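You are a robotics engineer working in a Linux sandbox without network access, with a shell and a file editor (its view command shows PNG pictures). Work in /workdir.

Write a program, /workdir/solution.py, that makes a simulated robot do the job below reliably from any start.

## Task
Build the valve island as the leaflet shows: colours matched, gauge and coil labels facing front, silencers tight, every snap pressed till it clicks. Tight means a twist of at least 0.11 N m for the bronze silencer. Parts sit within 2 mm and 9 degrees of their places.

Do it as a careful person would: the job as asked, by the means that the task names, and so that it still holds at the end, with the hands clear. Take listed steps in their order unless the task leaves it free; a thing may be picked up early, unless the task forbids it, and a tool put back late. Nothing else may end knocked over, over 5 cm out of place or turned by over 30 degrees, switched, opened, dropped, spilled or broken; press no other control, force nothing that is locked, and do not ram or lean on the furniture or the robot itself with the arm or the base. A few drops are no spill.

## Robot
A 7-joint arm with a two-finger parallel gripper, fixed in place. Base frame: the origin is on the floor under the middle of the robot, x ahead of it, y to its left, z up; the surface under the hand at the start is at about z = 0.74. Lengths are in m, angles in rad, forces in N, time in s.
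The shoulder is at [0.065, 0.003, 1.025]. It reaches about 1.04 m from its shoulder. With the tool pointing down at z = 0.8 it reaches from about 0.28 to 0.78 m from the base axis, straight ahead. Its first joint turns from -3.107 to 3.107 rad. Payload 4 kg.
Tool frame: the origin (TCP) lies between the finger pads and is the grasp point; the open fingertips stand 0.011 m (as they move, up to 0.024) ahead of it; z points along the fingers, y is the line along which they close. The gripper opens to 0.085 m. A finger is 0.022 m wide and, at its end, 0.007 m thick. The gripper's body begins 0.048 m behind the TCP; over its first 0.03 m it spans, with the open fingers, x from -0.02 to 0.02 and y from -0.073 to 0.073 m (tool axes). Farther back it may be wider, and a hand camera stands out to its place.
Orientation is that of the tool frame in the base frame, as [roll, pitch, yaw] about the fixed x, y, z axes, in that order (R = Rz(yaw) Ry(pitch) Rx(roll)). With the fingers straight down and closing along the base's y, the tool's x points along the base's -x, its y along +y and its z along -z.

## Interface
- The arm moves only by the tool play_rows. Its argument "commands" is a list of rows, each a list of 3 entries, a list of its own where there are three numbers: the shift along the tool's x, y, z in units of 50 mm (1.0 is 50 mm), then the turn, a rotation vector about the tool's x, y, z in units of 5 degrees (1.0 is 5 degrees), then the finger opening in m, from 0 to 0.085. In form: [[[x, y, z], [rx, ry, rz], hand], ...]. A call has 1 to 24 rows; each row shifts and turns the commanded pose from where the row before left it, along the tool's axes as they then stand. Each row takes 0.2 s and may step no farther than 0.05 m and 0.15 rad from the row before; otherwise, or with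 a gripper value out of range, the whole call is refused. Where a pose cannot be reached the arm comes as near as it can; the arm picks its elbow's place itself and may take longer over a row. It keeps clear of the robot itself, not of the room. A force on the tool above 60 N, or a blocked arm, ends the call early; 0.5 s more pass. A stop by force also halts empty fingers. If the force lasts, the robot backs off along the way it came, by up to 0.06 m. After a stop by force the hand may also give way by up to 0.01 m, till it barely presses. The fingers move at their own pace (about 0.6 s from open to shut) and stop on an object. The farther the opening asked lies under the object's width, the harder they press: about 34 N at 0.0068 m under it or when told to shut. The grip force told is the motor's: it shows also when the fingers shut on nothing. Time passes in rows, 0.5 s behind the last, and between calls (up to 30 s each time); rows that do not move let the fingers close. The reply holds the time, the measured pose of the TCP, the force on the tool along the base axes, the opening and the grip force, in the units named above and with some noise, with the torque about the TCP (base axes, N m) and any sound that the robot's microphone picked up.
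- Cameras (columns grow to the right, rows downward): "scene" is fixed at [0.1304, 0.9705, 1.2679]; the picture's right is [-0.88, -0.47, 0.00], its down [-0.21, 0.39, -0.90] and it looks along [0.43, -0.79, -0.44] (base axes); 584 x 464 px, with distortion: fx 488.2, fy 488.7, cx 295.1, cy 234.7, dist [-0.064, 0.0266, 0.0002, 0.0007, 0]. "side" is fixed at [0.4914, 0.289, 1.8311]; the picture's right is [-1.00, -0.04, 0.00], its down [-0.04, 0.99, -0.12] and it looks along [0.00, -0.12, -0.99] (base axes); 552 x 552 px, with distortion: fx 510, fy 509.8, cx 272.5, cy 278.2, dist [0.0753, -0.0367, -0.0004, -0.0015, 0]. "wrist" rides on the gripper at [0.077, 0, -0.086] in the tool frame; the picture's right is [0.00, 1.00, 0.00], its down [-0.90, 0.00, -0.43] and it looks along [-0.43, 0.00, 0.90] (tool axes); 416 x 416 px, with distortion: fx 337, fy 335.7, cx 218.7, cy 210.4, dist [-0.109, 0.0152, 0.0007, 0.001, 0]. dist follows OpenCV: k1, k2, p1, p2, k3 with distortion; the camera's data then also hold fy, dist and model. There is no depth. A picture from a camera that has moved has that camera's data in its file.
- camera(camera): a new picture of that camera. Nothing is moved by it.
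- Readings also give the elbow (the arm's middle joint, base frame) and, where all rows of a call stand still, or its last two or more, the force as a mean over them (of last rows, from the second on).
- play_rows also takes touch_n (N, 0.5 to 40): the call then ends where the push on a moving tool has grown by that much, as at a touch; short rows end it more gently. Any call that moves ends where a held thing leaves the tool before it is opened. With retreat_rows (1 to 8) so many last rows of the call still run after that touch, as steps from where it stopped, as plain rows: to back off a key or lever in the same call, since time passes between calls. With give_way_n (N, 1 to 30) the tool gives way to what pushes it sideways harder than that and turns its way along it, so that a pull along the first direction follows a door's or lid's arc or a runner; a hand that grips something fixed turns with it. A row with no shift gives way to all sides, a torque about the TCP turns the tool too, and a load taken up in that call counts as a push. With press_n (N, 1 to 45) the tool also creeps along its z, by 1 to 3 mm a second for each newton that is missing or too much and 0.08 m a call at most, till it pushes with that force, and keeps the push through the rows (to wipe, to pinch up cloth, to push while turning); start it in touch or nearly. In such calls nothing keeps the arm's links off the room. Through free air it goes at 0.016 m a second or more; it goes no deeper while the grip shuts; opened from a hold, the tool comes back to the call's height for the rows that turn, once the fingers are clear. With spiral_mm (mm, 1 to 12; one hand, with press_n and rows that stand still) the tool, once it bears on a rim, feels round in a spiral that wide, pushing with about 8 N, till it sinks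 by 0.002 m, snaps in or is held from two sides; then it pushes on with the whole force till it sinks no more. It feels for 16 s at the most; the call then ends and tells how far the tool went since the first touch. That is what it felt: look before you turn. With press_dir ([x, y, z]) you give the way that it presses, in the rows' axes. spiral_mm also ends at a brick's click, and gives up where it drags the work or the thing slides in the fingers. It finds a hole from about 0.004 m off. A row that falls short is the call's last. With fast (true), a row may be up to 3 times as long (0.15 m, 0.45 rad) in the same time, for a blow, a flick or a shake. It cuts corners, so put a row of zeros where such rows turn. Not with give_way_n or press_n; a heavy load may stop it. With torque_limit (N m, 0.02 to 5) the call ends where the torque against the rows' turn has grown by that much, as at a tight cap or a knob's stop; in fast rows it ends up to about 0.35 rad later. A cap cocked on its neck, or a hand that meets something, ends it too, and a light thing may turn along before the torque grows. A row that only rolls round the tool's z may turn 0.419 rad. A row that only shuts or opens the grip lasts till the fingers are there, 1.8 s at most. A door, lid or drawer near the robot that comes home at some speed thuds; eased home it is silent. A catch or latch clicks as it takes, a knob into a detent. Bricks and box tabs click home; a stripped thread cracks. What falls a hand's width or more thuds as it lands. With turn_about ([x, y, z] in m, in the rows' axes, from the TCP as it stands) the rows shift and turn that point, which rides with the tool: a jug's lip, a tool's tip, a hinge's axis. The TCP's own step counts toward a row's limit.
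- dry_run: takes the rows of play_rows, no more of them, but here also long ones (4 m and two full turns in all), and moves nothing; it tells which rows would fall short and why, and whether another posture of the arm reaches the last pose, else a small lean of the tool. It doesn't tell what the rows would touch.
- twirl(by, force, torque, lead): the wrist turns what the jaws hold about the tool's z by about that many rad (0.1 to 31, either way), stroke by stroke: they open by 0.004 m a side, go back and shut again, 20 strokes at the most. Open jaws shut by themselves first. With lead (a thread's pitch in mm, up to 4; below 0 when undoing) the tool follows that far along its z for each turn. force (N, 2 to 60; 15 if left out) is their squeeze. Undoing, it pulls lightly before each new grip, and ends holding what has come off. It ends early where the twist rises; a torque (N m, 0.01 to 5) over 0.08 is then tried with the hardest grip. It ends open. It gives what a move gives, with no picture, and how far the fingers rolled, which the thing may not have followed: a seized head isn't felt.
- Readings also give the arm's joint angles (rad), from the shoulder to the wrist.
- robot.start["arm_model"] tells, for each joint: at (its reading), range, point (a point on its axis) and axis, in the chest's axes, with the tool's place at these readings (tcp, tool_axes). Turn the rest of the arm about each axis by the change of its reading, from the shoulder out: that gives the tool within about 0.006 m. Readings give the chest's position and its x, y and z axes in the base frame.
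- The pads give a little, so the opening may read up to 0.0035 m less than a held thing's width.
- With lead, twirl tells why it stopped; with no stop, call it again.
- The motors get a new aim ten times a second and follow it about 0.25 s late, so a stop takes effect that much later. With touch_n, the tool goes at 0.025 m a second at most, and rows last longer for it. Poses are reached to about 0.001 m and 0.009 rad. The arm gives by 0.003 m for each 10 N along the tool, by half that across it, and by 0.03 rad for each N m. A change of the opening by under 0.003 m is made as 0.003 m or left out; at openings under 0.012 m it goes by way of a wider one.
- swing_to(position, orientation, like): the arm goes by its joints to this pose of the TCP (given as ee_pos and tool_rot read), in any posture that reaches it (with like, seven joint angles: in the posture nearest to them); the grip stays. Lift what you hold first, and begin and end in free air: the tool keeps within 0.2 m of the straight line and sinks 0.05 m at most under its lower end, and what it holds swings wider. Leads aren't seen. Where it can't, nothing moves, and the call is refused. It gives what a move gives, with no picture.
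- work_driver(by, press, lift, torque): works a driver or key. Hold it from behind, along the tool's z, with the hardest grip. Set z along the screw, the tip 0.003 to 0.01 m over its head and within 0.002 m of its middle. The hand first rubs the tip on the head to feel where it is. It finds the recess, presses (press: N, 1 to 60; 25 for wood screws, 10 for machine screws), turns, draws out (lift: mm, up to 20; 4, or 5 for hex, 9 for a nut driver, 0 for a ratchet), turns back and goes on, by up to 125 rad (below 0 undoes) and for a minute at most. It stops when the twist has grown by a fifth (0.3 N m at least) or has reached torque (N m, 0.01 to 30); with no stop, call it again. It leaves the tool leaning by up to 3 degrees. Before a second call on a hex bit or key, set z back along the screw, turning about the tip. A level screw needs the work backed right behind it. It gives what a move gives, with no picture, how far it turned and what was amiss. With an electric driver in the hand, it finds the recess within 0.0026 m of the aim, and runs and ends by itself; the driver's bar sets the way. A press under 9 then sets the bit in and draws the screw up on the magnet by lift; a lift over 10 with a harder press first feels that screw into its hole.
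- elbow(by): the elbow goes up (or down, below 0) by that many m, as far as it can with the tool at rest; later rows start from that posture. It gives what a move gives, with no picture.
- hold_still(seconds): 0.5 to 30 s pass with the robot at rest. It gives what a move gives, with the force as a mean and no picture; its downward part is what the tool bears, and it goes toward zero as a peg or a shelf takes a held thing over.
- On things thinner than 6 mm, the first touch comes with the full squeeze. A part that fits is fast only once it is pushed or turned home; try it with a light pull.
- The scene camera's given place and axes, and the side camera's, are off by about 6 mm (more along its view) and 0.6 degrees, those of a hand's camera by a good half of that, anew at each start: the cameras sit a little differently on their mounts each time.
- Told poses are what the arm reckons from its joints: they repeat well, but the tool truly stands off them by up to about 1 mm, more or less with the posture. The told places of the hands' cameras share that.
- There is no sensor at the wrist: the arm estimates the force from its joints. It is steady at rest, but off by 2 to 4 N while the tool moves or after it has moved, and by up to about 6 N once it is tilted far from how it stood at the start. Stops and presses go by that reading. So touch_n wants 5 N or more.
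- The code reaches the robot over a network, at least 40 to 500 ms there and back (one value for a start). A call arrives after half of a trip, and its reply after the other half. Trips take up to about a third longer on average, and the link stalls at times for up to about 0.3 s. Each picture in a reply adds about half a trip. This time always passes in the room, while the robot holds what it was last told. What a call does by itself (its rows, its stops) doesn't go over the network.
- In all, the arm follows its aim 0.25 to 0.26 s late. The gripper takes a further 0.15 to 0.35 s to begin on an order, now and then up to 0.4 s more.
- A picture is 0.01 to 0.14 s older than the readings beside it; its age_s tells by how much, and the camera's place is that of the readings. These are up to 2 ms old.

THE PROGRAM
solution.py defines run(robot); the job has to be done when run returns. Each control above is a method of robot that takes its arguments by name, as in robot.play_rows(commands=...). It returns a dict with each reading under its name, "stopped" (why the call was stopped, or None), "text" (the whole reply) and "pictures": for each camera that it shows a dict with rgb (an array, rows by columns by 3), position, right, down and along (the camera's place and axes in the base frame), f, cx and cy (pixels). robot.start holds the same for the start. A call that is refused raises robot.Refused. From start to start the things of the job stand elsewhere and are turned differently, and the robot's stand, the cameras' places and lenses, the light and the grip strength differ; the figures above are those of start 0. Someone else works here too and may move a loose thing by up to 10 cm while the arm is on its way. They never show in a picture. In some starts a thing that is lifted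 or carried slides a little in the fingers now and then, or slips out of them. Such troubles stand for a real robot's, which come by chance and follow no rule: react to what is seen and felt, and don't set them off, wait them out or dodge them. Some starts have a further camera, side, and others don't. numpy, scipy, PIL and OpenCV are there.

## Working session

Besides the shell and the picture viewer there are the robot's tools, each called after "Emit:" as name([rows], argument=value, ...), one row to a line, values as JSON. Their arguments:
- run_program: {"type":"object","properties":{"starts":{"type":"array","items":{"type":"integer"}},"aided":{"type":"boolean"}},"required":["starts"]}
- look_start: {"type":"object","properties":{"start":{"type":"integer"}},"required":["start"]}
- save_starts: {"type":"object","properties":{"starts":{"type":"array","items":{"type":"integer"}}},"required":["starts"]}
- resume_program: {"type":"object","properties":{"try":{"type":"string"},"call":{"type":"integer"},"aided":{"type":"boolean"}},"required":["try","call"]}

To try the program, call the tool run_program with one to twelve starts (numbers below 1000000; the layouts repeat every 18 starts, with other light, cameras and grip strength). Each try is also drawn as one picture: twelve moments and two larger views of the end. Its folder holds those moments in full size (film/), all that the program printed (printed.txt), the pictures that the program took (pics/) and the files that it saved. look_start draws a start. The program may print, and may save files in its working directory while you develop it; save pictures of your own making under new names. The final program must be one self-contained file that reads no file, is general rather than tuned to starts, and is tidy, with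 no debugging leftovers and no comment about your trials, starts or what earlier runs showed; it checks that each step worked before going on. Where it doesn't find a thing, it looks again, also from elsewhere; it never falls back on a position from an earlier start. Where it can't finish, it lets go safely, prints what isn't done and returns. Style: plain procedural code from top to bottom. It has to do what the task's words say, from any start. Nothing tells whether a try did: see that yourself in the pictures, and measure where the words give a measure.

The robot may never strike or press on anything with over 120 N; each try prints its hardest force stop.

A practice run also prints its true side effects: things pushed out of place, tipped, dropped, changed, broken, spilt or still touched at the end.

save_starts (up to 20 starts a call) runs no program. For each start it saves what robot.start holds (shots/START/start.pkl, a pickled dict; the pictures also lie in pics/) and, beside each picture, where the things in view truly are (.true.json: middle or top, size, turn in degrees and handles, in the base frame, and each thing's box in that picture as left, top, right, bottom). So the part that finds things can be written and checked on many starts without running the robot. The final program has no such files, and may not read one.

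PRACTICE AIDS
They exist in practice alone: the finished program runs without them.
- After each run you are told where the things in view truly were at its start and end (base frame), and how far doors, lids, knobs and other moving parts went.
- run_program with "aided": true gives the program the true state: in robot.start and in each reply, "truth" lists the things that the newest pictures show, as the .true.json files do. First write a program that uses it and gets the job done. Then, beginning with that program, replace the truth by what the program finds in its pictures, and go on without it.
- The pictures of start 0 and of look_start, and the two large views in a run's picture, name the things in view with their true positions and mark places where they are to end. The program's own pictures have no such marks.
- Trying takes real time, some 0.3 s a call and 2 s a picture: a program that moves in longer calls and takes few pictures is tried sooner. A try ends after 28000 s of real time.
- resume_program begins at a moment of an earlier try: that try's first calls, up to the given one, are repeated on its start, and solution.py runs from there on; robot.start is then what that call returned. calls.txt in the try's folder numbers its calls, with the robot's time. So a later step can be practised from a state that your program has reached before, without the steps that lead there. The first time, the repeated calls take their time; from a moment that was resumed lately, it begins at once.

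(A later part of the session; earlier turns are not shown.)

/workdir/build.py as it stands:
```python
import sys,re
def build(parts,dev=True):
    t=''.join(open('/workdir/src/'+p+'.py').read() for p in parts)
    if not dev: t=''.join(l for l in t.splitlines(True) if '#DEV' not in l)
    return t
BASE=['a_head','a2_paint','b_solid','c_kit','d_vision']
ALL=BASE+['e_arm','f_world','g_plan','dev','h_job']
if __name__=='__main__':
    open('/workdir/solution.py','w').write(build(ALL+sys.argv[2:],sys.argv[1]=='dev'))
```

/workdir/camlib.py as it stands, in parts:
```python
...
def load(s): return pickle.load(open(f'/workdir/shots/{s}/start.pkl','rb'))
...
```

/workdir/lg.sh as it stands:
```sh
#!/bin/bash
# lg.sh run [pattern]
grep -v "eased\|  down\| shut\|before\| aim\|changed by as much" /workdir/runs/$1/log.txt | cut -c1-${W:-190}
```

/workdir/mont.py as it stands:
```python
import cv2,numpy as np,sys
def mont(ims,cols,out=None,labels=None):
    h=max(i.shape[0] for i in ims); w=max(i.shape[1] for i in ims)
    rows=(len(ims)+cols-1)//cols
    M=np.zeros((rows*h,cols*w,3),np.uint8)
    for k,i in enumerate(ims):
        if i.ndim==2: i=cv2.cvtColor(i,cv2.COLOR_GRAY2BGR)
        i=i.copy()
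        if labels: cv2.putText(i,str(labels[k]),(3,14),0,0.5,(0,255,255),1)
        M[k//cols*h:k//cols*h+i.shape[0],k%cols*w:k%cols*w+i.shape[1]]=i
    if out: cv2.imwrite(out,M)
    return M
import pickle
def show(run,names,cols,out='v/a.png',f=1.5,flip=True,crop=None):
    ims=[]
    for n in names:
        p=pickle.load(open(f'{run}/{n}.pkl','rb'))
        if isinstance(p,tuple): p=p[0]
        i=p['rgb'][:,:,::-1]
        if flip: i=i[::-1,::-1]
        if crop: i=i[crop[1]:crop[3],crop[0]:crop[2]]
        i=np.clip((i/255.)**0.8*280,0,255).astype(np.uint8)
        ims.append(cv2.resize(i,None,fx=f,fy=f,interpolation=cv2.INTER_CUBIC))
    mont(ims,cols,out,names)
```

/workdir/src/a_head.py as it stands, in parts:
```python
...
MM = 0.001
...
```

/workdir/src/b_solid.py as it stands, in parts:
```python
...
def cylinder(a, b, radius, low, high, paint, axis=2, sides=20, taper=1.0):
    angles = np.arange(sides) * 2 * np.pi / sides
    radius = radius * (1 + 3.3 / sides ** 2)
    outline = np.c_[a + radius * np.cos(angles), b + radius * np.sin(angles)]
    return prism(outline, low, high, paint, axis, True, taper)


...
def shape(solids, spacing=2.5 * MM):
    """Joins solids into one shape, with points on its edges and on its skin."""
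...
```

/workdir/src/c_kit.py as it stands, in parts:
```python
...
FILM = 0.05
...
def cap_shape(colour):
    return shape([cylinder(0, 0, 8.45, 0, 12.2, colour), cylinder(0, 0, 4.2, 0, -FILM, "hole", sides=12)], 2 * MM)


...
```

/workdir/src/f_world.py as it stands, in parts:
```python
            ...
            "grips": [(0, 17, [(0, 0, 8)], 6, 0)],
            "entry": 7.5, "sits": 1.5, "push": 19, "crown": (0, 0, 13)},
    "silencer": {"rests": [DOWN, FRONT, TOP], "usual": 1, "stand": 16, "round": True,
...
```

```bash
cd /workdir && cat src/h_job.py; cat dv.py t_grip.py
```

```text
# ---------------------------------------------------------------- looking

def look_at(target, turn=0.0, distance=0.28):
    """A picture of a place, with the hand turned aside by an angle if the arm allows it."""
    tools = [tool_for_view(target, bearing_of(target) + t, lean * DEG, distance) for t in (turn, turn / 2, 0) for lean in (10, 25, 40)]
    travel(next((t for t in tools if in_reach(t)), tools[-1]))
    return take_view()


def survey_poses(shift=0.0):
    """Poses from which the camera sees the whole bench, beginning on the hand's side."""
    lanes = [0.41, 0.07, -0.27] if STATE["tool"][1, 3] > 0.07 else [-0.27, 0.07, 0.41]
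    near = [tool_for_view(np.array([0.38, y + shift, STATE["bench"]]), 0, 0, 0.44) for y in lanes]
    far = [tool_for_view(np.array([0.68, y + shift, STATE["bench"]]), 0, 33 * DEG, 0.38) for y in lanes[::-1]]
    return [tool for tool in near + far if in_reach(tool)]


def survey():
    """Finds the rail, measures the camera's place by it, and finds everything else."""
    rail, views = STATE["things"]["rail"], []
    swing_to(survey_poses()[0])
    for shift in (0, 0.12, -0.12):
        for tool in survey_poses(shift):
            travel(tool)
            views.append(take_view())
        find_rail(views)
        if rail["sure"]:
            break
    else:
        raise Trouble("the rail was not found")
    find_leaflet(views)
    front, close = turn_of(rail["pose"])[2] + 90 * DEG, []
    for x, heading, lean in [(-100, 70, 0), (-100, -10, 25), (0, 0, 0), (100, 10, 25), (100, -70, 0)]:
        tools = [tool_for_view(on_rail(k * x, 0, RAIL_TOP)[:3, 3], front + heading * DEG, lean * DEG, 0.2) for k in (1, 0.5, 0, -0.5)]
        travel(next((t for t in tools if in_reach(t)), tools[-1]))
        close.append(take_view())
    calibrate(close)
    for view in views + close:
        view["pose"] = view["tool"] @ STATE["camera"]
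        weigh_colours(view)
    refine(STATE["things"]["leaflet"], views, [rail], FLAT)
    update_world(views + close)


def search_for(thing):
    """Looks for a part: first round the place where it was last, then over the whole bench."""
    if thing["last"] is not None:
        place, views = np.array([*thing["last"][:2], STATE["bench"]]), []
        for turn, distance in [(0, 0.28), (70 * DEG, 0.3), (-70 * DEG, 0.3)]:
            views.append(look_at(place, turn, distance))
            update_world(list(views))
            if thing["sure"]:
                return
    for shift in (0, 0.15):
        for tool in survey_poses(shift):
            travel(tool)
            update_world([take_view()])
            if thing["sure"]:
                return
        thing["fallen"] = True
    raise Trouble("it was not found")


def lose(thing, fallen=False):
    thing.update(last=middle_of(thing), pose=None, sure=False, fallen=thing["fallen"] or fallen)


def stands_on_seat(thing, at, height):
    """Draws the hand back and looks whether the part stands at a pose, or at most some mm over it."""
    travel(STATE["tool"])
    views = [take_view()]
    for turn in (50 * DEG, -50 * DEG, None):
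        trial = assess(thing, raised(at, height * MM / 2), views, [1 * MM, 1 * MM, 3 * MM, 0.03, 0.03, 0.1])
        off = inverse(at) @ trial["pose"]
        angle = np.arccos(min(1, off[2, 2])) if KINDS[thing["kind"]]["round"] else np.linalg.norm(turn_of(off))
        dev_check(dict(thing, pose=at), trial)  #DEV
        if is_convincing(trial) and np.linalg.norm(off[:2, 3]) < 2 * MM and off[2, 3] < (height + 2) * MM and angle < 7 * DEG:
            return True
        if turn:
            views = views[1:] + [look_at(middle_of(trial), turn, 0.18)]
    return False


# ---------------------------------------------------------------- handling

def approach(thing, seat):
    """Brings the hand over a part and looks once more; returns a plan that fits the newest picture."""
    plan = None
    for _ in range(5):
        if thing["pose"] is None:
            search_for(thing)
        plan = plan or plan_move(thing, seat)
        dev_plan(thing, plan)  #DEV
        travel(plan["from"] @ plan["grasp"])
        views = [take_view()]
        update_world(views)
        if thing["seen_in"] is not views:
            thing["misses"].append(STATE["tool"])
            lose(thing)
            plan = None
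            continue
        if thing["kind"] == "plate":
            read_label(thing, views[0])
        plan = plan_move(thing, seat)
        tool = plan["from"] @ plan["grasp"]
        if np.linalg.norm((tool - STATE["tool"])[:2, 3]) < 0.015 and np.linalg.norm(turn_of(inverse(tool) @ STATE["tool"])) < 0.2:
            dev_plan(thing, plan)  #DEV
            return plan
    raise Trouble("it could not be made out well enough to take it")


def line_up(tool):
    """Moves the tool, at its present height, to straight above a pose."""
    move(raised(tool, STATE["tool"][2, 3] - tool[2, 3]), step=0.01)


def take_hold(thing, plan):
    tool = plan["from"] @ plan["grasp"]
    STATE["opening"] = min(plan["opening"], FULL_OPENING)
    line_up(tool)
    if lower_to(tool) > 3 * MM:
        thing["misses"].append(tool)
        raise Trouble("the fingers met something on the way down")
    tell("down", tool)  #DEV
    set_fingers(plan["width"] - 10 * MM)
    tell("shut", tool)  #DEV
    if not plan["width"] - 5 * MM < STATE["width"] < plan["widest"]:
        thing["misses"].append(tool)
        set_fingers(plan["opening"])
        raise Trouble("the fingers did not shut on it")
    left_over = (inverse(STATE["tool"]) @ tool)[:3, 3] * [1, 0, 1]
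    thing.update(in_hand=pose(left_over) @ inverse(plan["grasp"]), width=plan["width"], pose=None, sure=False,
                 taken=(plan["from"], plan["opening"]))
    STATE["held"] = thing


def resists_pull():
    """Whether the held part stays where it is under a light pull."""
    before = STATE["tool"]
    move(raised(before, 10 * MM), step=2 * MM, touch_n=8)
    tell("pull", before)  #DEV
    return (STATE["tool"] - before)[2, 3] < 3 * MM


def let_go(at, opening):
    """Takes the push off the held part, which is now at a pose, and opens the fingers."""
    press_down(2, 3)
    tell("eased")  #DEV
    STATE["held"].update(pose=at, sure=True)
    STATE["held"] = None
    set_fingers(opening)


def check_grip(view):
    """Measures in a picture how the held part sits in the fingers; a slide has to explain it clearly better than none."""
    thing, trials = STATE["held"], []
    for drop, turn, slack, bonus in [(0, 0, 0.1, 0.13), (0, 0, 0.5, 0.03), (5, 0, 1, 0), (3, 10, 1, 0), (3, -10, 1, 0), (10, 0, 1, 0)]:
        trial = dict(thing, pose=raised(view["tool"] @ pose(turn=[0, turn * DEG, 0]) @ thing["in_hand"], -drop * MM))
        spread = [2 * MM * slack, 0.3 * MM, 3 * MM * slack, 0.005, 0.1 * slack, 0.005]
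        trials.append((refine(trial, [view], known(), spread, view["tool"], (10, 6, 4, 2.5, 1.5)) + bonus, trial))
    edges, trial = max(trials, key=lambda t: t[0])
    dev_grip(thing, trial, view, edges, [t[0] for t in trials])  #DEV
    if edges > 0.4:
        thing["in_hand"] = inverse(view["tool"]) @ trial["pose"]


def set_down(at, opening):
    """Sets the held part down at a pose on the bench or in a holder."""
    thing = STATE["held"]
    travel(at @ inverse(thing["in_hand"]))
    view = take_view()
    check_grip(view)
    tool = at @ inverse(thing["in_hand"])
    line_up(tool)
    lower_to(raised(tool, 8 * MM))
    lower_to(raised(tool, -3 * MM), 6, 2 * MM)
    press_down(5, 4)
    tell("set down", tool)  #DEV
    let_go(at, opening)


def aim_at(seat, at, view):
    """The seat's pose as the camera sees it from here, which takes out the small errors of the arm."""
    support = dict(seat["on"])
    held = dict(STATE["held"], pose=view["tool"] @ STATE["held"]["in_hand"])
    edges = refine(support, [view], known(support) + [held], [1 * MM] * 2 + [1e-5] * 4, reaches=(4, 2.5, 1.5))
    shift = (support["pose"] - seat["on"]["pose"])[:3, 3]
    log("  aim", round(edges, 2), shift / MM)  #DEV
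    return pose(shift) @ at if edges > 0.5 else at


def put_in(seat, plan):
    """Feeds the held part into its seat and pushes it; returns whether it clicked."""
    thing, clicks = STATE["held"], STATE["clicks"]
    kind = KINDS[thing["kind"]]
    for _ in range(3):
        travel(plan["to"] @ inverse(thing["in_hand"]))
        view = take_view()
        check_grip(view)
        tool = aim_at(seat, plan["to"], view) @ inverse(thing["in_hand"])
        line_up(tool)
        before = raised(tool, (kind["entry"] + 4) * MM)
        if lower_to(before) < 2 * MM:
            move_exactly(before)
            tell("before", tool)  #DEV
            lower_to(raised(tool, -3 * MM), 6, 3 * MM)
        tell("touch", tool)  #DEV
        press_down(7, 5)
        tell("bears", tool)  #DEV
        push = kind["push"] if tool[2, 2] < -np.cos(33 * DEG) else 8
        entered = (STATE["tool"] - tool)[2, 3] < (kind["entry"] + kind["sits"]) / 2 * MM
        if not entered and STATE["clicks"] == clicks:
            entered = "sank" in str(press_down(push, spiral_mm=5)["stopped"]) and (STATE["tool"] - tool)[2, 3] < kind["entry"] * MM
            tell("spiral", tool)  #DEV
        if entered or STATE["clicks"] > clicks:
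            for force in (0.65 * push, push):
                if STATE["clicks"] == clicks and push > 8:
                    press_down(force)
                    tell(f"press {force}", tool)  #DEV
            let_go(plan["to"], plan["release"])
            return STATE["clicks"] > clicks
        press_down(2, 3)
    raise Trouble("it did not go into its seat")


def best_from_above(thing, point, width, leans=(0, 15)):
    """The least awkward pose of the hand with its fingertips at a point."""
    maps = [height_map(margin, thing) for _, margin, _ in FITS]
    tools = [tool_pose(point, heading * DEG, lean * DEG) @ pose([0, 0, -tip_reach(width)])
             for heading in range(-135, 136, 15) for lean in leans]
    return min(tools, key=lambda tool: tool_cost(tool, width, maps)[0] + (not in_reach(tool)))


def press_from_above(thing):
    """Presses on a part with shut fingertips; returns whether it clicked."""
    kind, clicks = KINDS[thing["kind"]], STATE["clicks"]
    tool = best_from_above(thing, carry_points(thing["pose"], np.array(kind["crown"]) * MM), 0)
    travel(tool)
    set_fingers(0)
    line_up(tool)
    if lower_to(raised(tool, -2 * MM), 6, 3 * MM) < (kind["sits"] + 9) * MM:
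        for force in (20, 32, 44):
            if STATE["clicks"] == clicks:
                press_down(force)
                tell(f"fingertips {force}", tool)  #DEV
    press_down(2, 3)
    return STATE["clicks"] > clicks


def screw_tight(thing):
    """Screws a silencer that stands on its thread down until the twist has risen; returns whether it has."""
    tool = best_from_above(thing, carry_points(thing["pose"], [0, 0, 29 * MM]), 0.02, [0])
    travel(tool)
    STATE["opening"] = 0.03
    line_up(tool)
    if lower_to(tool) > 3 * MM:
        return False
    move_exactly(tool)
    for _ in range(3):
        reply = take_reading(STATE["robot"].twirl(by=20, torque=TIGHT, lead=THREAD_PITCH))
        tell("twirl", tool)  #DEV
        if "torque asked" in str(reply["stopped"]):
            return True
    return False


# ---------------------------------------------------------------- the job

TIGHT, THREAD_PITCH = 0.17, 1.3


def leaflet_steps():
    """The seats of all parts, step by step."""
    things = STATE["things"]

    def seat(name, kind, paint, x, y, z, on="rail"):
        return {"name": name, "kind": kind, "paint": paint, "place": (x, y, z), "on": things[on], "part": None}

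    deck = RAIL_TOP + DECK
    return [[seat("blanking plate", "plate", "black", STATIONS["black"], 0, RAIL_TOP)]
            + [seat(f"{c} valve", "valve", c, STATIONS[c], 0, RAIL_TOP) for c in COLOURS],
            [seat(f"coil on the {c} valve", "coil", "black", STATIONS[c], POST_Y, deck, f"{c} valve") for c in COLOURS],
            [seat(f"{c} cap", "cap", c, STATIONS[c], POST_Y, deck + COIL_HEIGHT, f"{c} valve") for c in COLOURS],
            [seat(f"{side} silencer", "silencer", "bronze", *port, RAIL_TOP) for side, port in zip(("back", "front"), EXHAUST_PORTS)],
            [seat("push-in fitting", "fitting", "white", *FITTING_PORT, RAIL_TOP),
             seat("gauge", "gauge", "black", *GAUGE_PORT, RAIL_TOP)]]


def choose_part(seat):
    """The loose part for a seat: one that is at the seat already, else the nearest that has made least trouble."""
    def rating(thing):
        if thing["pose"] is None:
            return 10 + len(thing["misses"])
        away = np.linalg.norm((thing["pose"] - on_rail(*seat["place"]))[:3, 3])
        return -1 if away < 0.04 else away + len(thing["misses"])

    return min((t for t in STATE["things"].values()
                if (t["kind"], t["paint"]) == (seat["kind"], seat["paint"]) and not t["fixed"]), key=rating)


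def bring_to_seat(thing, seat):
    """Takes a part to its seat, by way of stops on the bench where it has to be turned over; returns whether it is fast."""
    at = on_rail(*seat["place"])
    for _ in range(6):
        plan = approach(thing, at)
        take_hold(thing, plan)
        if np.linalg.norm((plan["from"] - at)[:3, 3]) < 8 * MM and resists_pull():
            let_go(plan["to"] if plan["home"] else at, plan["opening"])
            return True
        if plan["home"]:
            return put_in(seat, plan)
        set_down(plan["to"], plan["release"])
    raise Trouble("it could not be turned upright")


def fill_seat(seat):
    thing = choose_part(seat)
    fast = bring_to_seat(thing, seat)
    at, sits = thing["pose"], KINDS[thing["kind"]]["sits"]
    if thing["kind"] == "silencer" or not fast:
        if not stands_on_seat(thing, at, sits):
            lose(thing, fallen=True)
            raise Trouble("it does not stand on its seat")
        if thing["kind"] != "coil" and not (screw_tight if thing["kind"] == "silencer" else press_from_above)(thing):
            thing["pose"] = raised(at, sits * MM)
            raise Trouble("it did not go fast")
    if thing["kind"] != "coil" and not stands_on_seat(thing, at, 0):
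        raise Trouble("it does not sit right down")
    thing["fixed"], seat["part"] = True, thing


def make_safe():
    """Puts a held part back where it was taken, lifts the hand clear and brings the arm into its usual posture."""
    for _ in range(2):
        try:
            if STATE["held"]:
                set_down(*STATE["held"]["taken"])
            travel(STATE["tool"])
            return
        except (Trouble, STATE["robot"].Refused) as trouble:
            log("make_safe", trouble)  #DEV
            move(raised(STATE["tool"], 0.03), step=0.01)


def run(robot):
    STATE.update(robot=robot, opening=FULL_OPENING, camera=CAMERA_ON_TOOL, things=list_things(), held=None, clicks=0, bench=0.74)
    take_reading(robot.start)
    measure_arm(robot.start)
    steps = leaflet_steps()
    try:
        survey()
    except (Trouble, robot.Refused) as trouble:
        print(f"Nothing is done: {trouble}.")
        return
    build(steps)


def build(steps):
    for step in steps:
        for _ in range(4):
            for seat in [s for s in step if not s["part"] and s["on"]["fixed"]]:
                try:
                    log("==", seat["name"])  #DEV
                    fill_seat(seat)
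                except (Trouble, STATE["robot"].Refused) as trouble:
                    log("TROUBLE", seat["name"], trouble)  #DEV
                    seat["trouble"] = trouble
                    make_safe()
    make_safe()
    undone = [f"{s['name']} ({s.get('trouble', 'its valve is missing')})" for step in steps for s in step if not s["part"]]
    print("Not done: " + "; ".join(undone) if undone else "The valve island is built.")
    log("END", undone)  #DEV
import os; os.environ['OPENBLAS_NUM_THREADS']='1'
import sys,glob,pickle; sys.path.insert(0,'/workdir')
from build import BASE, ALL
from mont import mont
_parts=BASE+['e_arm']+[p for p in ['f_world','g_plan','h_job'] if os.path.exists(f'/workdir/src/{p}.py')]
for _p in _parts: exec(compile(open(f'/workdir/src/{_p}.py').read(),f'/workdir/src/{_p}.py','exec'))
np.set_printoptions(suppress=True,precision=4,linewidth=170)
DEV={'tag':''}
def log(*a): print(*a)
def last(k=-1): return sorted(glob.glob('/workdir/runs/*'))[k]
def rundir(n): return glob.glob(f'/workdir/runs/{n:03d}_*')[0]
def lv(run,n,camera=None):
    d=pickle.load(open(f'{run}/v{n:03d}.pkl','rb'));v=make_view(d['picture']);v['tool']=d['tool'];v['pose']=d['tool']@(d['camera'] if camera is None else camera)
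    v['hand']=[{'shape':hand_shape(d['width']),'pose':d['tool']}];v['d']=d;v['n']=n
    return v
def img(v,f=2): 
    return cv2.resize(np.clip((v['d']['picture']['rgb'][:,:,::-1]/255)**.8*270,0,255).astype(np.uint8),None,fx=f,fy=f,interpolation=cv2.INTER_CUBIC)
def wire(v,things,others=None,f=2,im=None,col=(0,255,0)):
    im=img(v,f) if im is None else im; eye=v['pose'][:3,3]
    for t in things:
        s,a=t['shape'],t['pose'];tw=carry_points(inverse(a),eye)-s['edge']
        l,r=np.sum(tw*s['edge_left'],1)>0,np.sum(tw*s['edge_right'],1)>0
        P=carry_points(a,s['edge'][np.where(s['edge_smooth'],l!=r,l|r)])
        d=cast(things+(others or []),eye,unit(P-eye))[0]
        for p in project(v,P[d>np.linalg.norm(P-eye,axis=1)-.3e-3]):
            q=np.round((p+.5)*f-.5).astype(int)
            if 0<=q[0]<im.shape[1] and 0<=q[1]<im.shape[0]: im[q[1],q[0]]=col; im[q[1]-1,q[0]]=col
    return im
def load_world(v):
    d=v['d']; STATE.update(things=list_things() if 'things' not in STATE else STATE['things'],bench=d['bench'],camera=d['camera'],held=None,tool=d['tool'],clicks=0,width=d['width'])
    if 'shoulder' not in STATE: measure_arm(pickle.load(open('/workdir/shots/0/start.pkl','rb')))
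    for k,(p,s,f,fa) in d['world'].items(): STATE['things'][k].update(pose=p,sure=s,fixed=f,fallen=fa)
    if d['held']:
        STATE['held']=STATE['things'][d['held'][0]]; STATE['held']['in_hand']=d['held'][1]
    weigh_colours(v); return v
def shot(run,n,f=1.5,wires=True,crop=None):
    v=load_world(lv(run,n)); th=known()
    if STATE['held']: th=th+[dict(STATE['held'],pose=v['tool']@STATE['held']['in_hand'])]
    im=wire(v,th,v['hand'],f=f) if wires else img(v,f)
    if crop: im=im[int(crop[1]*f):int(crop[3]*f),int(crop[0]*f):int(crop[2]*f)]
    return im
def shots(run,ns,cols=3,f=1.5,wires=True,crop=None,out='/workdir/v/a.png'):
    if isinstance(run,str) and '/' not in run: run='/workdir/runs/'+run
    mont([shot(run,n,f,wires,crop) for n in ns],cols,out,ns)
exec(open('dv.py').read()); exec(open('src/dev.py').read())
def log(*a): print(*a)
import time
run='/workdir/runs/'+sys.argv[1]
for f in sorted(glob.glob(run+'/v*.pkl')):
    n=int(f[-7:-4]); d=pickle.load(open(f,'rb'))
    if d['held']:
        v=load_world(lv(run,n)); t=time.time(); print(n,d['held'][0],end=' '); check_grip(v)
print(time.time()-t)
```

```bash
cd /workdir && python - <<'E'
import re
p='src/c_kit.py'; t=open(p).read()
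t=t.replace('''    return shape([cylinder(0, 0, 8.45, 0, 12.2, colour), cylinder(0, 0, 4.2, 0, -FILM, "hole", sides=12)], 2 * MM)''',
'''    return shape([cylinder(0, 0, 8.5, 0, 11.9, colour), cylinder(0, 0, 8.5, 11.9, 13.8, colour, taper=0.85),
                  cylinder(0, 0, 4.2, 0, -FILM, "hole", sides=12)], 2 * MM)''')
open(p,'w').write(t)
p='src/f_world.py'; t=open(p).read()
t=t.replace('"crown": (0, 0, 13)}','"crown": (0, 0, 13.8)}')
open(p,'w').write(t)
E
cat t_grip2.py; ls runs; ./lg.sh 012_start24 | head -120
```

```text
exec(open('dv.py').read())
run='/workdir/runs/'+sys.argv[1]; ims=[];ns=[]
for f in sorted(glob.glob(run+'/v*.pkl')):
    n=int(f[-7:-4]); d=pickle.load(open(f,'rb'))
    if d['held']:
        v=load_world(lv(run,n)); th=STATE['held']; print(n,d['held'][0].ljust(14),end=' ')
        for k in (0.03,0.1,0.3,1):
            t=dict(th,pose=v['tool']@th['in_hand'])
            e=refine(t,[v],known(),[2*MM*k,.3*MM,3*MM*k,.005,.1*k,.005],v['tool'],(10,6,4,2.5,1.5))
            a=inverse(v['tool'])@t['pose']; m=th['shape']['middle']
            print(f'| {e:.2f}',*[f'{x:5.1f}' for x in (*((carry_points(a,m)-carry_points(th['in_hand'],m))/MM)[[0,2]],(turn_of(a@inverse(th['in_hand']))/DEG)[1])],end=' ')
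        print()
        if n in (27,33,56,67,69,72): ims.append(wire(v,[dict(th,pose=v['tool']@th['in_hand'])],v['hand'],f=3)[400:1200,250:1050]); ns.append(n)
mont(ims,3,'/workdir/v/a.png',ns)
002_start1
003_start9
004_start9
005_start9
006_start9
007_start9
008_start9
009_start1
009_start10
009_start12
009_start14
009_start15
009_start16
009_start17
009_start2
009_start6
009_start8
010_start2
011_start2
012_start19
012_start24
012_start30
012_start33
[67s v11] cal 5 [ 0.0033  0.0031 -0.0021  0.0019 -0.0033 -0.0014] [0.5849 0.15   0.7397] [  0.001    0.0005 -89.9992] 0.2379043896329449
[67s v11]   found silencer 2 [0.7147 0.3198 0.7806] up [-0. -0.  1.] yaw 1 e/c/s 0.72 0.98 1.00
[67s v11]   found silencer 1 [0.7147 0.3799 0.7806] up [-0.  0.  1.] yaw 1 e/c/s 0.80 1.00 1.00
[67s v11]   found red valve [0.6441 0.4876 0.7536] up [ 1. -0. -0.] yaw 88 e/c/s 0.90 0.92 1.00
[67s v11]   found red cap [0.717  0.2286 0.7458] up [ 0. -0.  1.] yaw 0 e/c/s 0.97 0.98 1.00
[67s v11]   found yellow valve [0.6042 0.3911 0.7692] up [-0. -0.  1.] yaw -74 e/c/s 0.85 0.95 1.00
[67s v11]   found yellow cap [0.4871 0.2605 0.7458] up [-0.  0.  1.] yaw 0 e/c/s 0.93 1.01 1.00
[67s v11]   found green valve [ 0.6367 -0.0837  0.7536] up [ 1.  0. -0.] yaw -27 e/c/s 0.72 0.93 0.78
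[67s v11]   found green cap [ 0.7202 -0.1862  0.7458] up [-0. -0.  1.] yaw 0 e/c/s 0.94 0.94 1.00
[67s v11]   found blue valve [ 0.631  -0.1587  0.7692] up [0. 0. 1.] yaw -101 e/c/s 0.95 0.99 0.98
[67s v11]   found blue cap [0.4181 0.0509 0.7458] up [ 0. -0.  1.] yaw -1 e/c/s 0.99 1.08 1.00
[67s v11]   found blanking plate [0.6981 0.0699 0.7482] up [-0.  0.  1.] yaw 93 e/c/s 0.94 0.90 1.00
[67s v11]   found coil 4 [0.4058 0.3233 0.7538] up [0. 0. 1.] yaw -87 e/c/s 0.99 0.96 1.00
[67s v11]   found coil 3 [ 0.4806 -0.0607  0.7538] up [0. 0. 1.] yaw -65 e/c/s 0.98 0.95 1.00
[67s v11]   found gauge [ 0.7146 -0.0796  0.7807] up [0. 0. 1.] yaw -90 e/c/s 0.72 0.80 1.00
[67s v11]   found coil 2 [ 0.5304 -0.2056  0.7538] up [0. 0. 1.] yaw -93 e/c/s 0.97 0.95 1.00
[67s v11]   found coil 1 [0.4004 0.4613 0.7538] up [0. 0. 1.] yaw -81 e/c/s 0.97 0.95 1.00
[67s v11]   found holder 2 [ 0.7153 -0.0499  0.7517] up [-0.  0.  1.] yaw 90 e/c/s 0.82 0.76 0.80
[67s v11]   found holder 1 [0.7151 0.35   0.7517] up [-0.  0.  1.] yaw 90 e/c/s 0.81 0.83 0.76
[67s v11]   found fitting [0.5226 0.0307 0.749 ] up [ 0.  1. -0.] yaw -30 e/c/s 0.80 0.72 1.00
[67s v11] == blanking plate
[67s v11]   plan blanking plate [0.6981 0.0699 0.7482] cost 1.2 w64 tip [0. 0. 3.] h-87 l0 o76 -> home h90 l0 o76
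[85s v12]   label [np.float32(0.3303971), np.float32(0.76613504)]
[85s v12]   plan blanking plate [0.6976 0.07   0.7482] cost 0.2 w28 tip [ 0. -0.  3.] h3 l-0 o40 -> home h0 l0 o40
[91s v13]   label [np.float32(0.77902836), np.float32(0.36162594)]
[91s v13]   plan blanking plate [0.6978 0.0698 0.7482] cost 0.0 w28 tip [ 0. -0.  3.] h3 l-0 o40 -> home h0 l0 o40
[107s v14]   grip 1.05 [-0.3  0.1 -0.2] [0.  0.5 0.1] w 0.028 [1.05 0.95 0.92 0.92 0.92 0.29]
[118s v14]     touch [ 0.5 -0.   1.7] F [-2. -1. -2.] w 28.0 40.1  stop
[120s v14]     bears [ 0.4 -0.   1.4] F [-5. -1.  7.] w 28.0 40.2  
[122s v14]    . snap  w 0.028 [0.5846, 0.1039, 0.7967]
[122s v14]     press 20.150000000000002 [-0.2 -0.2 -0. ] F [-9. -3. 19.] w 28.0 39.9  
[131s v15]   check e/c/s 1.00 0.88 1.00 [-0.   0.1 -0.1] [ 0.3 -1.4 -0. ]
[131s v15] == red valve
[131s v15]   plan red valve [0.6441 0.4876 0.7536] cost 12.3 w64 tip [-9.  0. 16.] h94 l15 o76 -> (array([0.4 , 0.18, 0.75]), array([1., 0., 0.])) h-45 l15 o76
[140s v16]   plan red valve [0.6442 0.4876 0.7536] cost 12.0 w64 tip [-9.  0. 16.] h94 l15 o76 -> (array([0.4 , 0.18, 0.75]), array([1., 0., 0.])) h-45 l15 o76
[161s v17]   grip 0.6 [-0.5  0.2 -0.2] [-0.  -1.3  0. ] w 0.064 [0.6  0.57 0.53 0.51 0.55 0.33]
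[170s v17]     set down [ 0.2 -0.2  0.9] F [-2. -0.  4.] w 64.0 41.5  
[174s v17]   plan red valve [0.4256 0.1628 0.7536] cost 7.4 w64 tip [-1.  0. 11.] h135 l60 o76 -> home h-90 l-30 o76
[174s v17]   detour
[188s v18]   plan red valve [0.4264 0.163  0.7536] cost 6.9 w64 tip [-1.  0. 11.] h135 l60 o76 -> home h-90 l-30 o76
[212s v19]   grip 0.78 [ 0.   0.1 -0.1] [ 0.   0.5 -0.1] w 0.064 [0.78 0.7  0.27 0.63 0.65 0.22]
[222s v19]     touch [0.1 0.6 2.2] F [ 0. -2.  1.] w 64.0 41.3  stop
[224s v19]     bears [0.2 0.6 2.1] F [-1. -2.  6.] w 64.0 40.7  
[226s v19]     press 20.150000000000002 [0.2 0.6 1.9] F [-5. -5. 20.] w 64.0 41.4  
[228s v19]    . snap  w 0.064 [0.5848, 0.2347, 0.7977]
[228s v19]     press 31 [-0.2  0.5  0.9] F [-11.  -6.  31.] w 64.0 40.5  
[237s v20]   check e/c/s 0.94 0.87 1.00 [-0.1  0.3  0.2] [-0.6 -0.1  0.2]
[237s v20] == yellow valve
[237s v20]   plan yellow valve [0.604  0.39   0.7692] cost 1.3 w64 tip [0. 0. 5.] h105 l0 o76 -> home h90 l0 o76
[247s v21]   plan yellow valve [0.6043 0.3905 0.7692] cost 0.9 w64 tip [0. 0. 5.] h105 l0 o76 -> home h90 l0 o76
[262s v22]   grip 0.77 [-0.6  0.2 -0.3] [ 0.2  0.7 -0. ] w 0.064 [0.77 0.67 0.65 0.65 0.57 0.19]
[274s v22]     touch [-0.3 -0.2  1.8] F [ 0. -1.  0.] w 64.0 42.3  stop
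[276s v22]     bears [0.2 0.  1.7] F [-2. -1.  6.] w 64.0 42.3  
[278s v22]     press 20.150000000000002 [0.1 0.1 1.4] F [-7. -3. 20.] w 64.0 41.9  
[280s v22]    . snap  w 0.064 [0.5848, 0.1963, 0.7923]
[280s v22]     press 31 [ 0.  -0.1  0. ] F [-11.  -4.  31.] w 64.0 42.9  
[289s v23]   check e/c/s 0.88 0.85 1.00 [0.2 0.1 0.5] [-0.1  0.   0.2]
[289s v23] == green valve
[289s v23]   plan green valve [ 0.6367 -0.0837  0.7536] cost 11.4 w38 tip [-9. 16. 19.] h54 l-0 o50 -> (array([ 0.46, -0.27,  0.75]), array([1., 0., 0.])) h-45 l-0 o50
[296s v24]   plan green valve [ 0.6367 -0.0842  0.7536] cost 11.3 w38 tip [-9. 16. 19.] h54 l-0 o50 -> (array([ 0.46, -0.27,  0.75]), array([1., 0., 0.])) h-45 l-0 o50
[315s v25]   grip 0.69 [-0.1  0.3 -0.3] [ 0.2  0.7 -0.2] w 0.0388 [0.69 0.58 0.55 0.55 0.55 0.58]
[324s v25]     set down [ 0.8 -0.8  0. ] F [ 0. -0.  4.] w 38.8 45.0  
[328s v25]   plan green valve [ 0.4384 -0.2954  0.7536] cost 6.8 w64 tip [-1.  0. 11.] h45 l60 o76 -> home h-90 l-30 o76
[339s v26]   plan green valve [ 0.4399 -0.2962  0.7536] cost 6.5 w64 tip [-1.  0. 11.] h46 l60 o76 -> home h-90 l-30 o76
[350s v26]   detour
[361s v27]   grip 0.74 [-0.1  0.  -0.1] [-0.1  0.9  0.3] w 0.064 [0.74 0.64 0.19 0.63 0.61 0.29]
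[373s v27]     touch [0.2 0.1 2. ] F [1. 0. 0.] w 64.0 41.0  stop
[375s v27]     bears [0.2 0.1 1.9] F [-0. -0.  6.] w 64.0 40.9  
[377s v27]     press 20.150000000000002 [ 0.2 -0.   1.6] F [-5. -2. 19.] w 64.0 41.4  
[379s v27]    . snap  w 0.064 [0.5849, 0.1419, 0.7967]
[379s v27]     press 31 [-0.1 -0.1  0.5] F [-9. -4. 31.] w 64.0 41.4  
[388s v28]   check e/c/s 0.86 0.78 1.00 [-0.1 -0.   0.4] [-0.5 -0.4  0.3]
[388s v28] == blue valve
[388s v28]   plan blue valve [ 0.6326 -0.1579  0.7692] cost 0.8 w28 tip [ 0. 16. 18.] h-11 l0 o40 -> home h0 l0 o40
[394s v29]   plan blue valve [ 0.6305 -0.1592  0.7692] cost 0.6 w28 tip [ 0. 16. 18.] h-12 l0 o40 -> home h0 l0 o40
[408s v30]   grip 0.96 [-0.4  0.1 -0.3] [-0.   0.6  0. ] w 0.028 [0.96 0.85 0.82 0.35 0.82 0.4 ]
[417s v30]     touch [-0.1 -0.2  1.9] F [-0.  0.  1.] w 28.0 41.9  stop
[419s v30]     bears [ 0.2 -0.2  1.8] F [-1.  0.  6.] w 28.0 42.2  
[421s v30]     press 20.150000000000002 [ 0.6 -0.   1.4] F [-4. -1. 19.] w 28.0 42.4  
[423s v30]    . snap  w 0.028 [0.6006, 0.058, 0.8119]
[423s v30]     press 31 [-0.4 -0.4  0.7] F [-13.   0.  30.] w 28.0 42.5  
[432s v31]   check e/c/s 0.86 0.94 1.00 [-0.3  0.1  0.2] [-0.  -0.7 -0.1]
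[432s v31] == coil on the red valve
[432s v31]   plan coil 4 [0.4053 0.3237 0.7538] cost 0.5 w24 tip [ 0. -0. 13.] h3 l0 o36 -> home h0 l0 o36
[441s v32]   plan coil 4 [0.4059 0.3225 0.7538] cost 0.5 w24 tip [ 0. -0. 13.] h3 l-0 o36 -> home h0 l0 o36
[455s v33]   grip 0.91 [-0.4  0.1 -0.2] [-0.  -0.2  0. ] w 0.0239 [0.91 0.75 0.73 0.22 0.73 0.18]
[465s v33]     touch [0.  0.1 0.3] F [-1. -0.  6.] w 23.9 41.8  
[467s v33]     bears [0.2 0.1 0.3] F [-1. -1.  7.] w 23.9 41.5  
[476s v34]   check e/c/s 0.67 0.62 0.83 [0.5 0.4 0.8] [ 0.7 -1.1 -0.8]
[476s v34] == coil on the yellow valve
[476s v34]   plan coil 3 [ 0.4808 -0.0595  0.7538] cost 1.3 w24 tip [ 0. -0. 13.] h25 l-0 o36 -> home h0 l0 o33
[481s v35]   lost fitting [0.5247 0.0345 0.749 ] e/c/s 0.37 0.18 0.99
[481s v35]   found fitting [0.5227 0.031  0.749 ] up [0. 1. 0.] yaw -30 e/c/s 0.83 0.72 1.00
[481s v35]   plan coil 3 [ 0.4804 -0.061   0.7538] cost 1.2 w24 tip [ 0. -0. 13.] h25 l-0 o36 -> home h0 l0 o33
[496s v36]   grip 0.74 [-0.1  0.1  0.1] [ 0.  -0.1 -0. ] w 0.0239 [0.74 0.66 0.67 0.17 0.67 0.32]
[503s v36]     touch [0.4 0.4 0.1] F [-2. -1.  2.] w 23.9 38.6  stop
[505s v36]     bears [0.5 0.4 0.1] F [-3. -1.  7.] w 23.9 38.8  
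[514s v37]   check e/c/s 0.77 0.55 0.82 [0.5 0.4 0.3] [-0.4 -0.8 -0.5]
[514s v37] == coil on the green valve
[514s v37]   plan coil 1 [0.4004 0.4613 0.7538] cost 1.3 w24 tip [ 0. -0. 13.] h9 l0 o36 -> home h0 l0 o33
[519s v38]   plan coil 1 [0.4    0.4604 0.7538] cost 1.3 w24 tip [ 0. -0. 13.] h9 l-0 o36 -> home h0 l0 o33
[534s v39]   grip 0.74 [-0.2  0.  -0.1] [ 0.  -0.4 -0. ] w 0.0239 [0.74 0.64 0.63 0.22 0.63 0.3 ]
[541s v39]     touch [0.5 0.2 0.1] F [-1. -1.  5.] w 23.9 42.1  
[543s v39]     bears [0.5 0.2 0.1] F [-2. -1.  6.] w 23.9 42.0  
[552s v40]   check e/c/s 0.66 0.85 0.82 [0.5 0.3 0.1] [ 0.7 -1.3 -0.3]
[552s v40] == coil on the blue valve
[552s v40]   plan coil 2 [ 0.5305 -0.2061  0.7538] cost 0.4 w24 tip [ 0. -0. 13.] h-4 l0 o36 -> home h0 l0 o36
[558s v41]   plan coil 2 [ 0.5303 -0.2061  0.7538] cost 0.4 w24 tip [ 0. -0. 13.] h-4 l0 o36 -> home h0 l0 o36
[573s v42]   grip 0.98 [-0.2  0.1 -0.2] [-0.  -0.3 -0. ] w 0.0239 [0.98 0.88 0.86 0.25 0.86 0.23]
[585s v42]     touch [0.5 0.3 0.3] F [-2. -0.  6.] w 23.9 39.0  
[586s v42]     bears [0.5 0.3 0.3] F [-3. -0.  6.] w 23.9 38.8  
[596s v43]   check e/c/s 0.68 0.82 0.83 [1.1 0.4 1. ] [ 0.4 -1.3 -0.5]
[596s v43] == red cap
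[596s v43]   plan red cap [0.717  0.2286 0.7458] cost 0.8 w17 tip [ 0. -0.  2.] h15 l0 o29 -> home h30 l0 o26
[601s v44]   plan red cap [0.7168 0.2286 0.7458] cost 0.8 w17 tip [ 0. -0.  2.] h14 l-0 o29 -> home h30 l0 o26
[617s v45]   grip 0.88 [ 0. -0.  0.] [ 0. -0.  0.] w 0.0168 [0.88 0.78 0.71 0.71 0.67 0.35]
[623s v45]     touch [-0.1  0.2  1.9] F [-2. -1.  2.] w 16.8 38.0  stop
[625s v45]     bears [0.2 0.3 1.7] F [-1. -1.  8.] w 16.8 37.3  
[627s v45]    . snap  w 0.0168 [0.5708, 0.2418, 0.8487]
[627s v45]     press 12.35 [ 0.  -0.   0.4] F [-3. -3. 13.] w 16.8 37.8  
```

```bash
cd /workdir && python - <<'E'
exec(open('dv.py').read())
d=pickle.load(open('runs/012_start33/v095.pkl','rb'))
print(d['held'][0]); 
import json
print(json.dumps(d['truth'])[:2500])
E
```

```text
yellow cap
[{"name": "black solenoid coil", "centre": [0.604, 0.067, 0.784], "size": [0.024, 0.036, 0.028], "yaw": -99.0, "tilt": 0, "foot_top_z": [0.77, 0.798]}, {"name": "black solenoid coil", "centre": [0.616, 0.142, 0.808], "size": [0.024, 0.036, 0.028], "yaw": -90.0, "tilt": 0, "foot_top_z": [0.794, 0.822]}, {"name": "black solenoid coil", "centre": [0.616, 0.096, 0.808], "size": [0.024, 0.036, 0.028], "yaw": -91.0, "tilt": 0, "foot_top_z": [0.794, 0.822]}, {"name": "black solenoid coil", "centre": [0.616, -0.042, 0.808], "size": [0.024, 0.036, 0.028], "yaw": -90.0, "tilt": 0, "foot_top_z": [0.794, 0.822]}, {"name": "red clamp valve", "centre": [0.635, 0.142, 0.8], "size": [0.028, 0.064, 0.059], "yaw": -90.0, "tilt": 0, "foot_top_z": [0.77, 0.829]}, {"name": "red coil cap", "centre": [0.621, 0.142, 0.829], "size": [0.017, 0.017, 0.014], "yaw": 5.0, "tilt": 0, "foot_top_z": [0.822, 0.836]}, {"name": "yellow clamp valve", "centre": [0.635, 0.096, 0.8], "size": [0.028, 0.064, 0.059], "yaw": -90.0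, "tilt": 0, "foot_top_z": [0.77, 0.829]}, {"name": "yellow coil cap", "centre": [0.62, 0.096, 0.848], "size": [0.017, 0.017, 0.014], "yaw": -174.0, "tilt": 0, "foot_top_z": [0.842, 0.855]}, {"name": "green clamp valve", "centre": [0.628, 0.028, 0.802], "size": [0.028, 0.064, 0.059], "yaw": -90.0, "tilt": 18, "foot_top_z": [0.77, 0.835]}, {"name": "green coil cap", "centre": [0.554, -0.103, 0.747], "size": [0.017, 0.017, 0.014], "yaw": 85.0, "tilt": 0, "foot_top_z": [0.74, 0.753]}, {"name": "blue clamp valve", "centre": [0.635, -0.042, 0.8], "size": [0.028, 0.064, 0.059], "yaw": -90.0, "tilt": 0, "foot_top_z": [0.77, 0.829]}, {"name": "blue coil cap", "centre": [0.378, 0.049, 0.747], "size": [0.017, 0.017, 0.014], "yaw": 133.0, "tilt": 0, "foot_top_z": [0.74, 0.753]}, {"name": "black blanking plate", "centre": [0.635, 0.004, 0.779], "size": [0.028, 0.064, 0.017], "yaw": -90.0, "tilt": 0, "foot_top_z": [0.77, 0.787]}, {"name": "bronze silencer", "centre": [0.765, 0.28, 0.78], "size": [0.023, 0.02, 0.049], "yaw": -90.0, "tilt": 0, "foot_top_z": [0.756, 0.805]}, {"name": "bronze silencer", "centre": [0.765, 0.22, 0.78], "size": [0.023, 0.02, 0.049], "yaw": -90.0, "tilt": 0, "foot_top_z": [0.756, 0.805]}, {"name": "pressure gauge", "centre": [0.765, -0.18, 0.781], "size": [0.04, 0.024, 0.068], "yaw": -90.0, "tilt": 0, "foot_top_z": [0.747, 0.815]}]
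```

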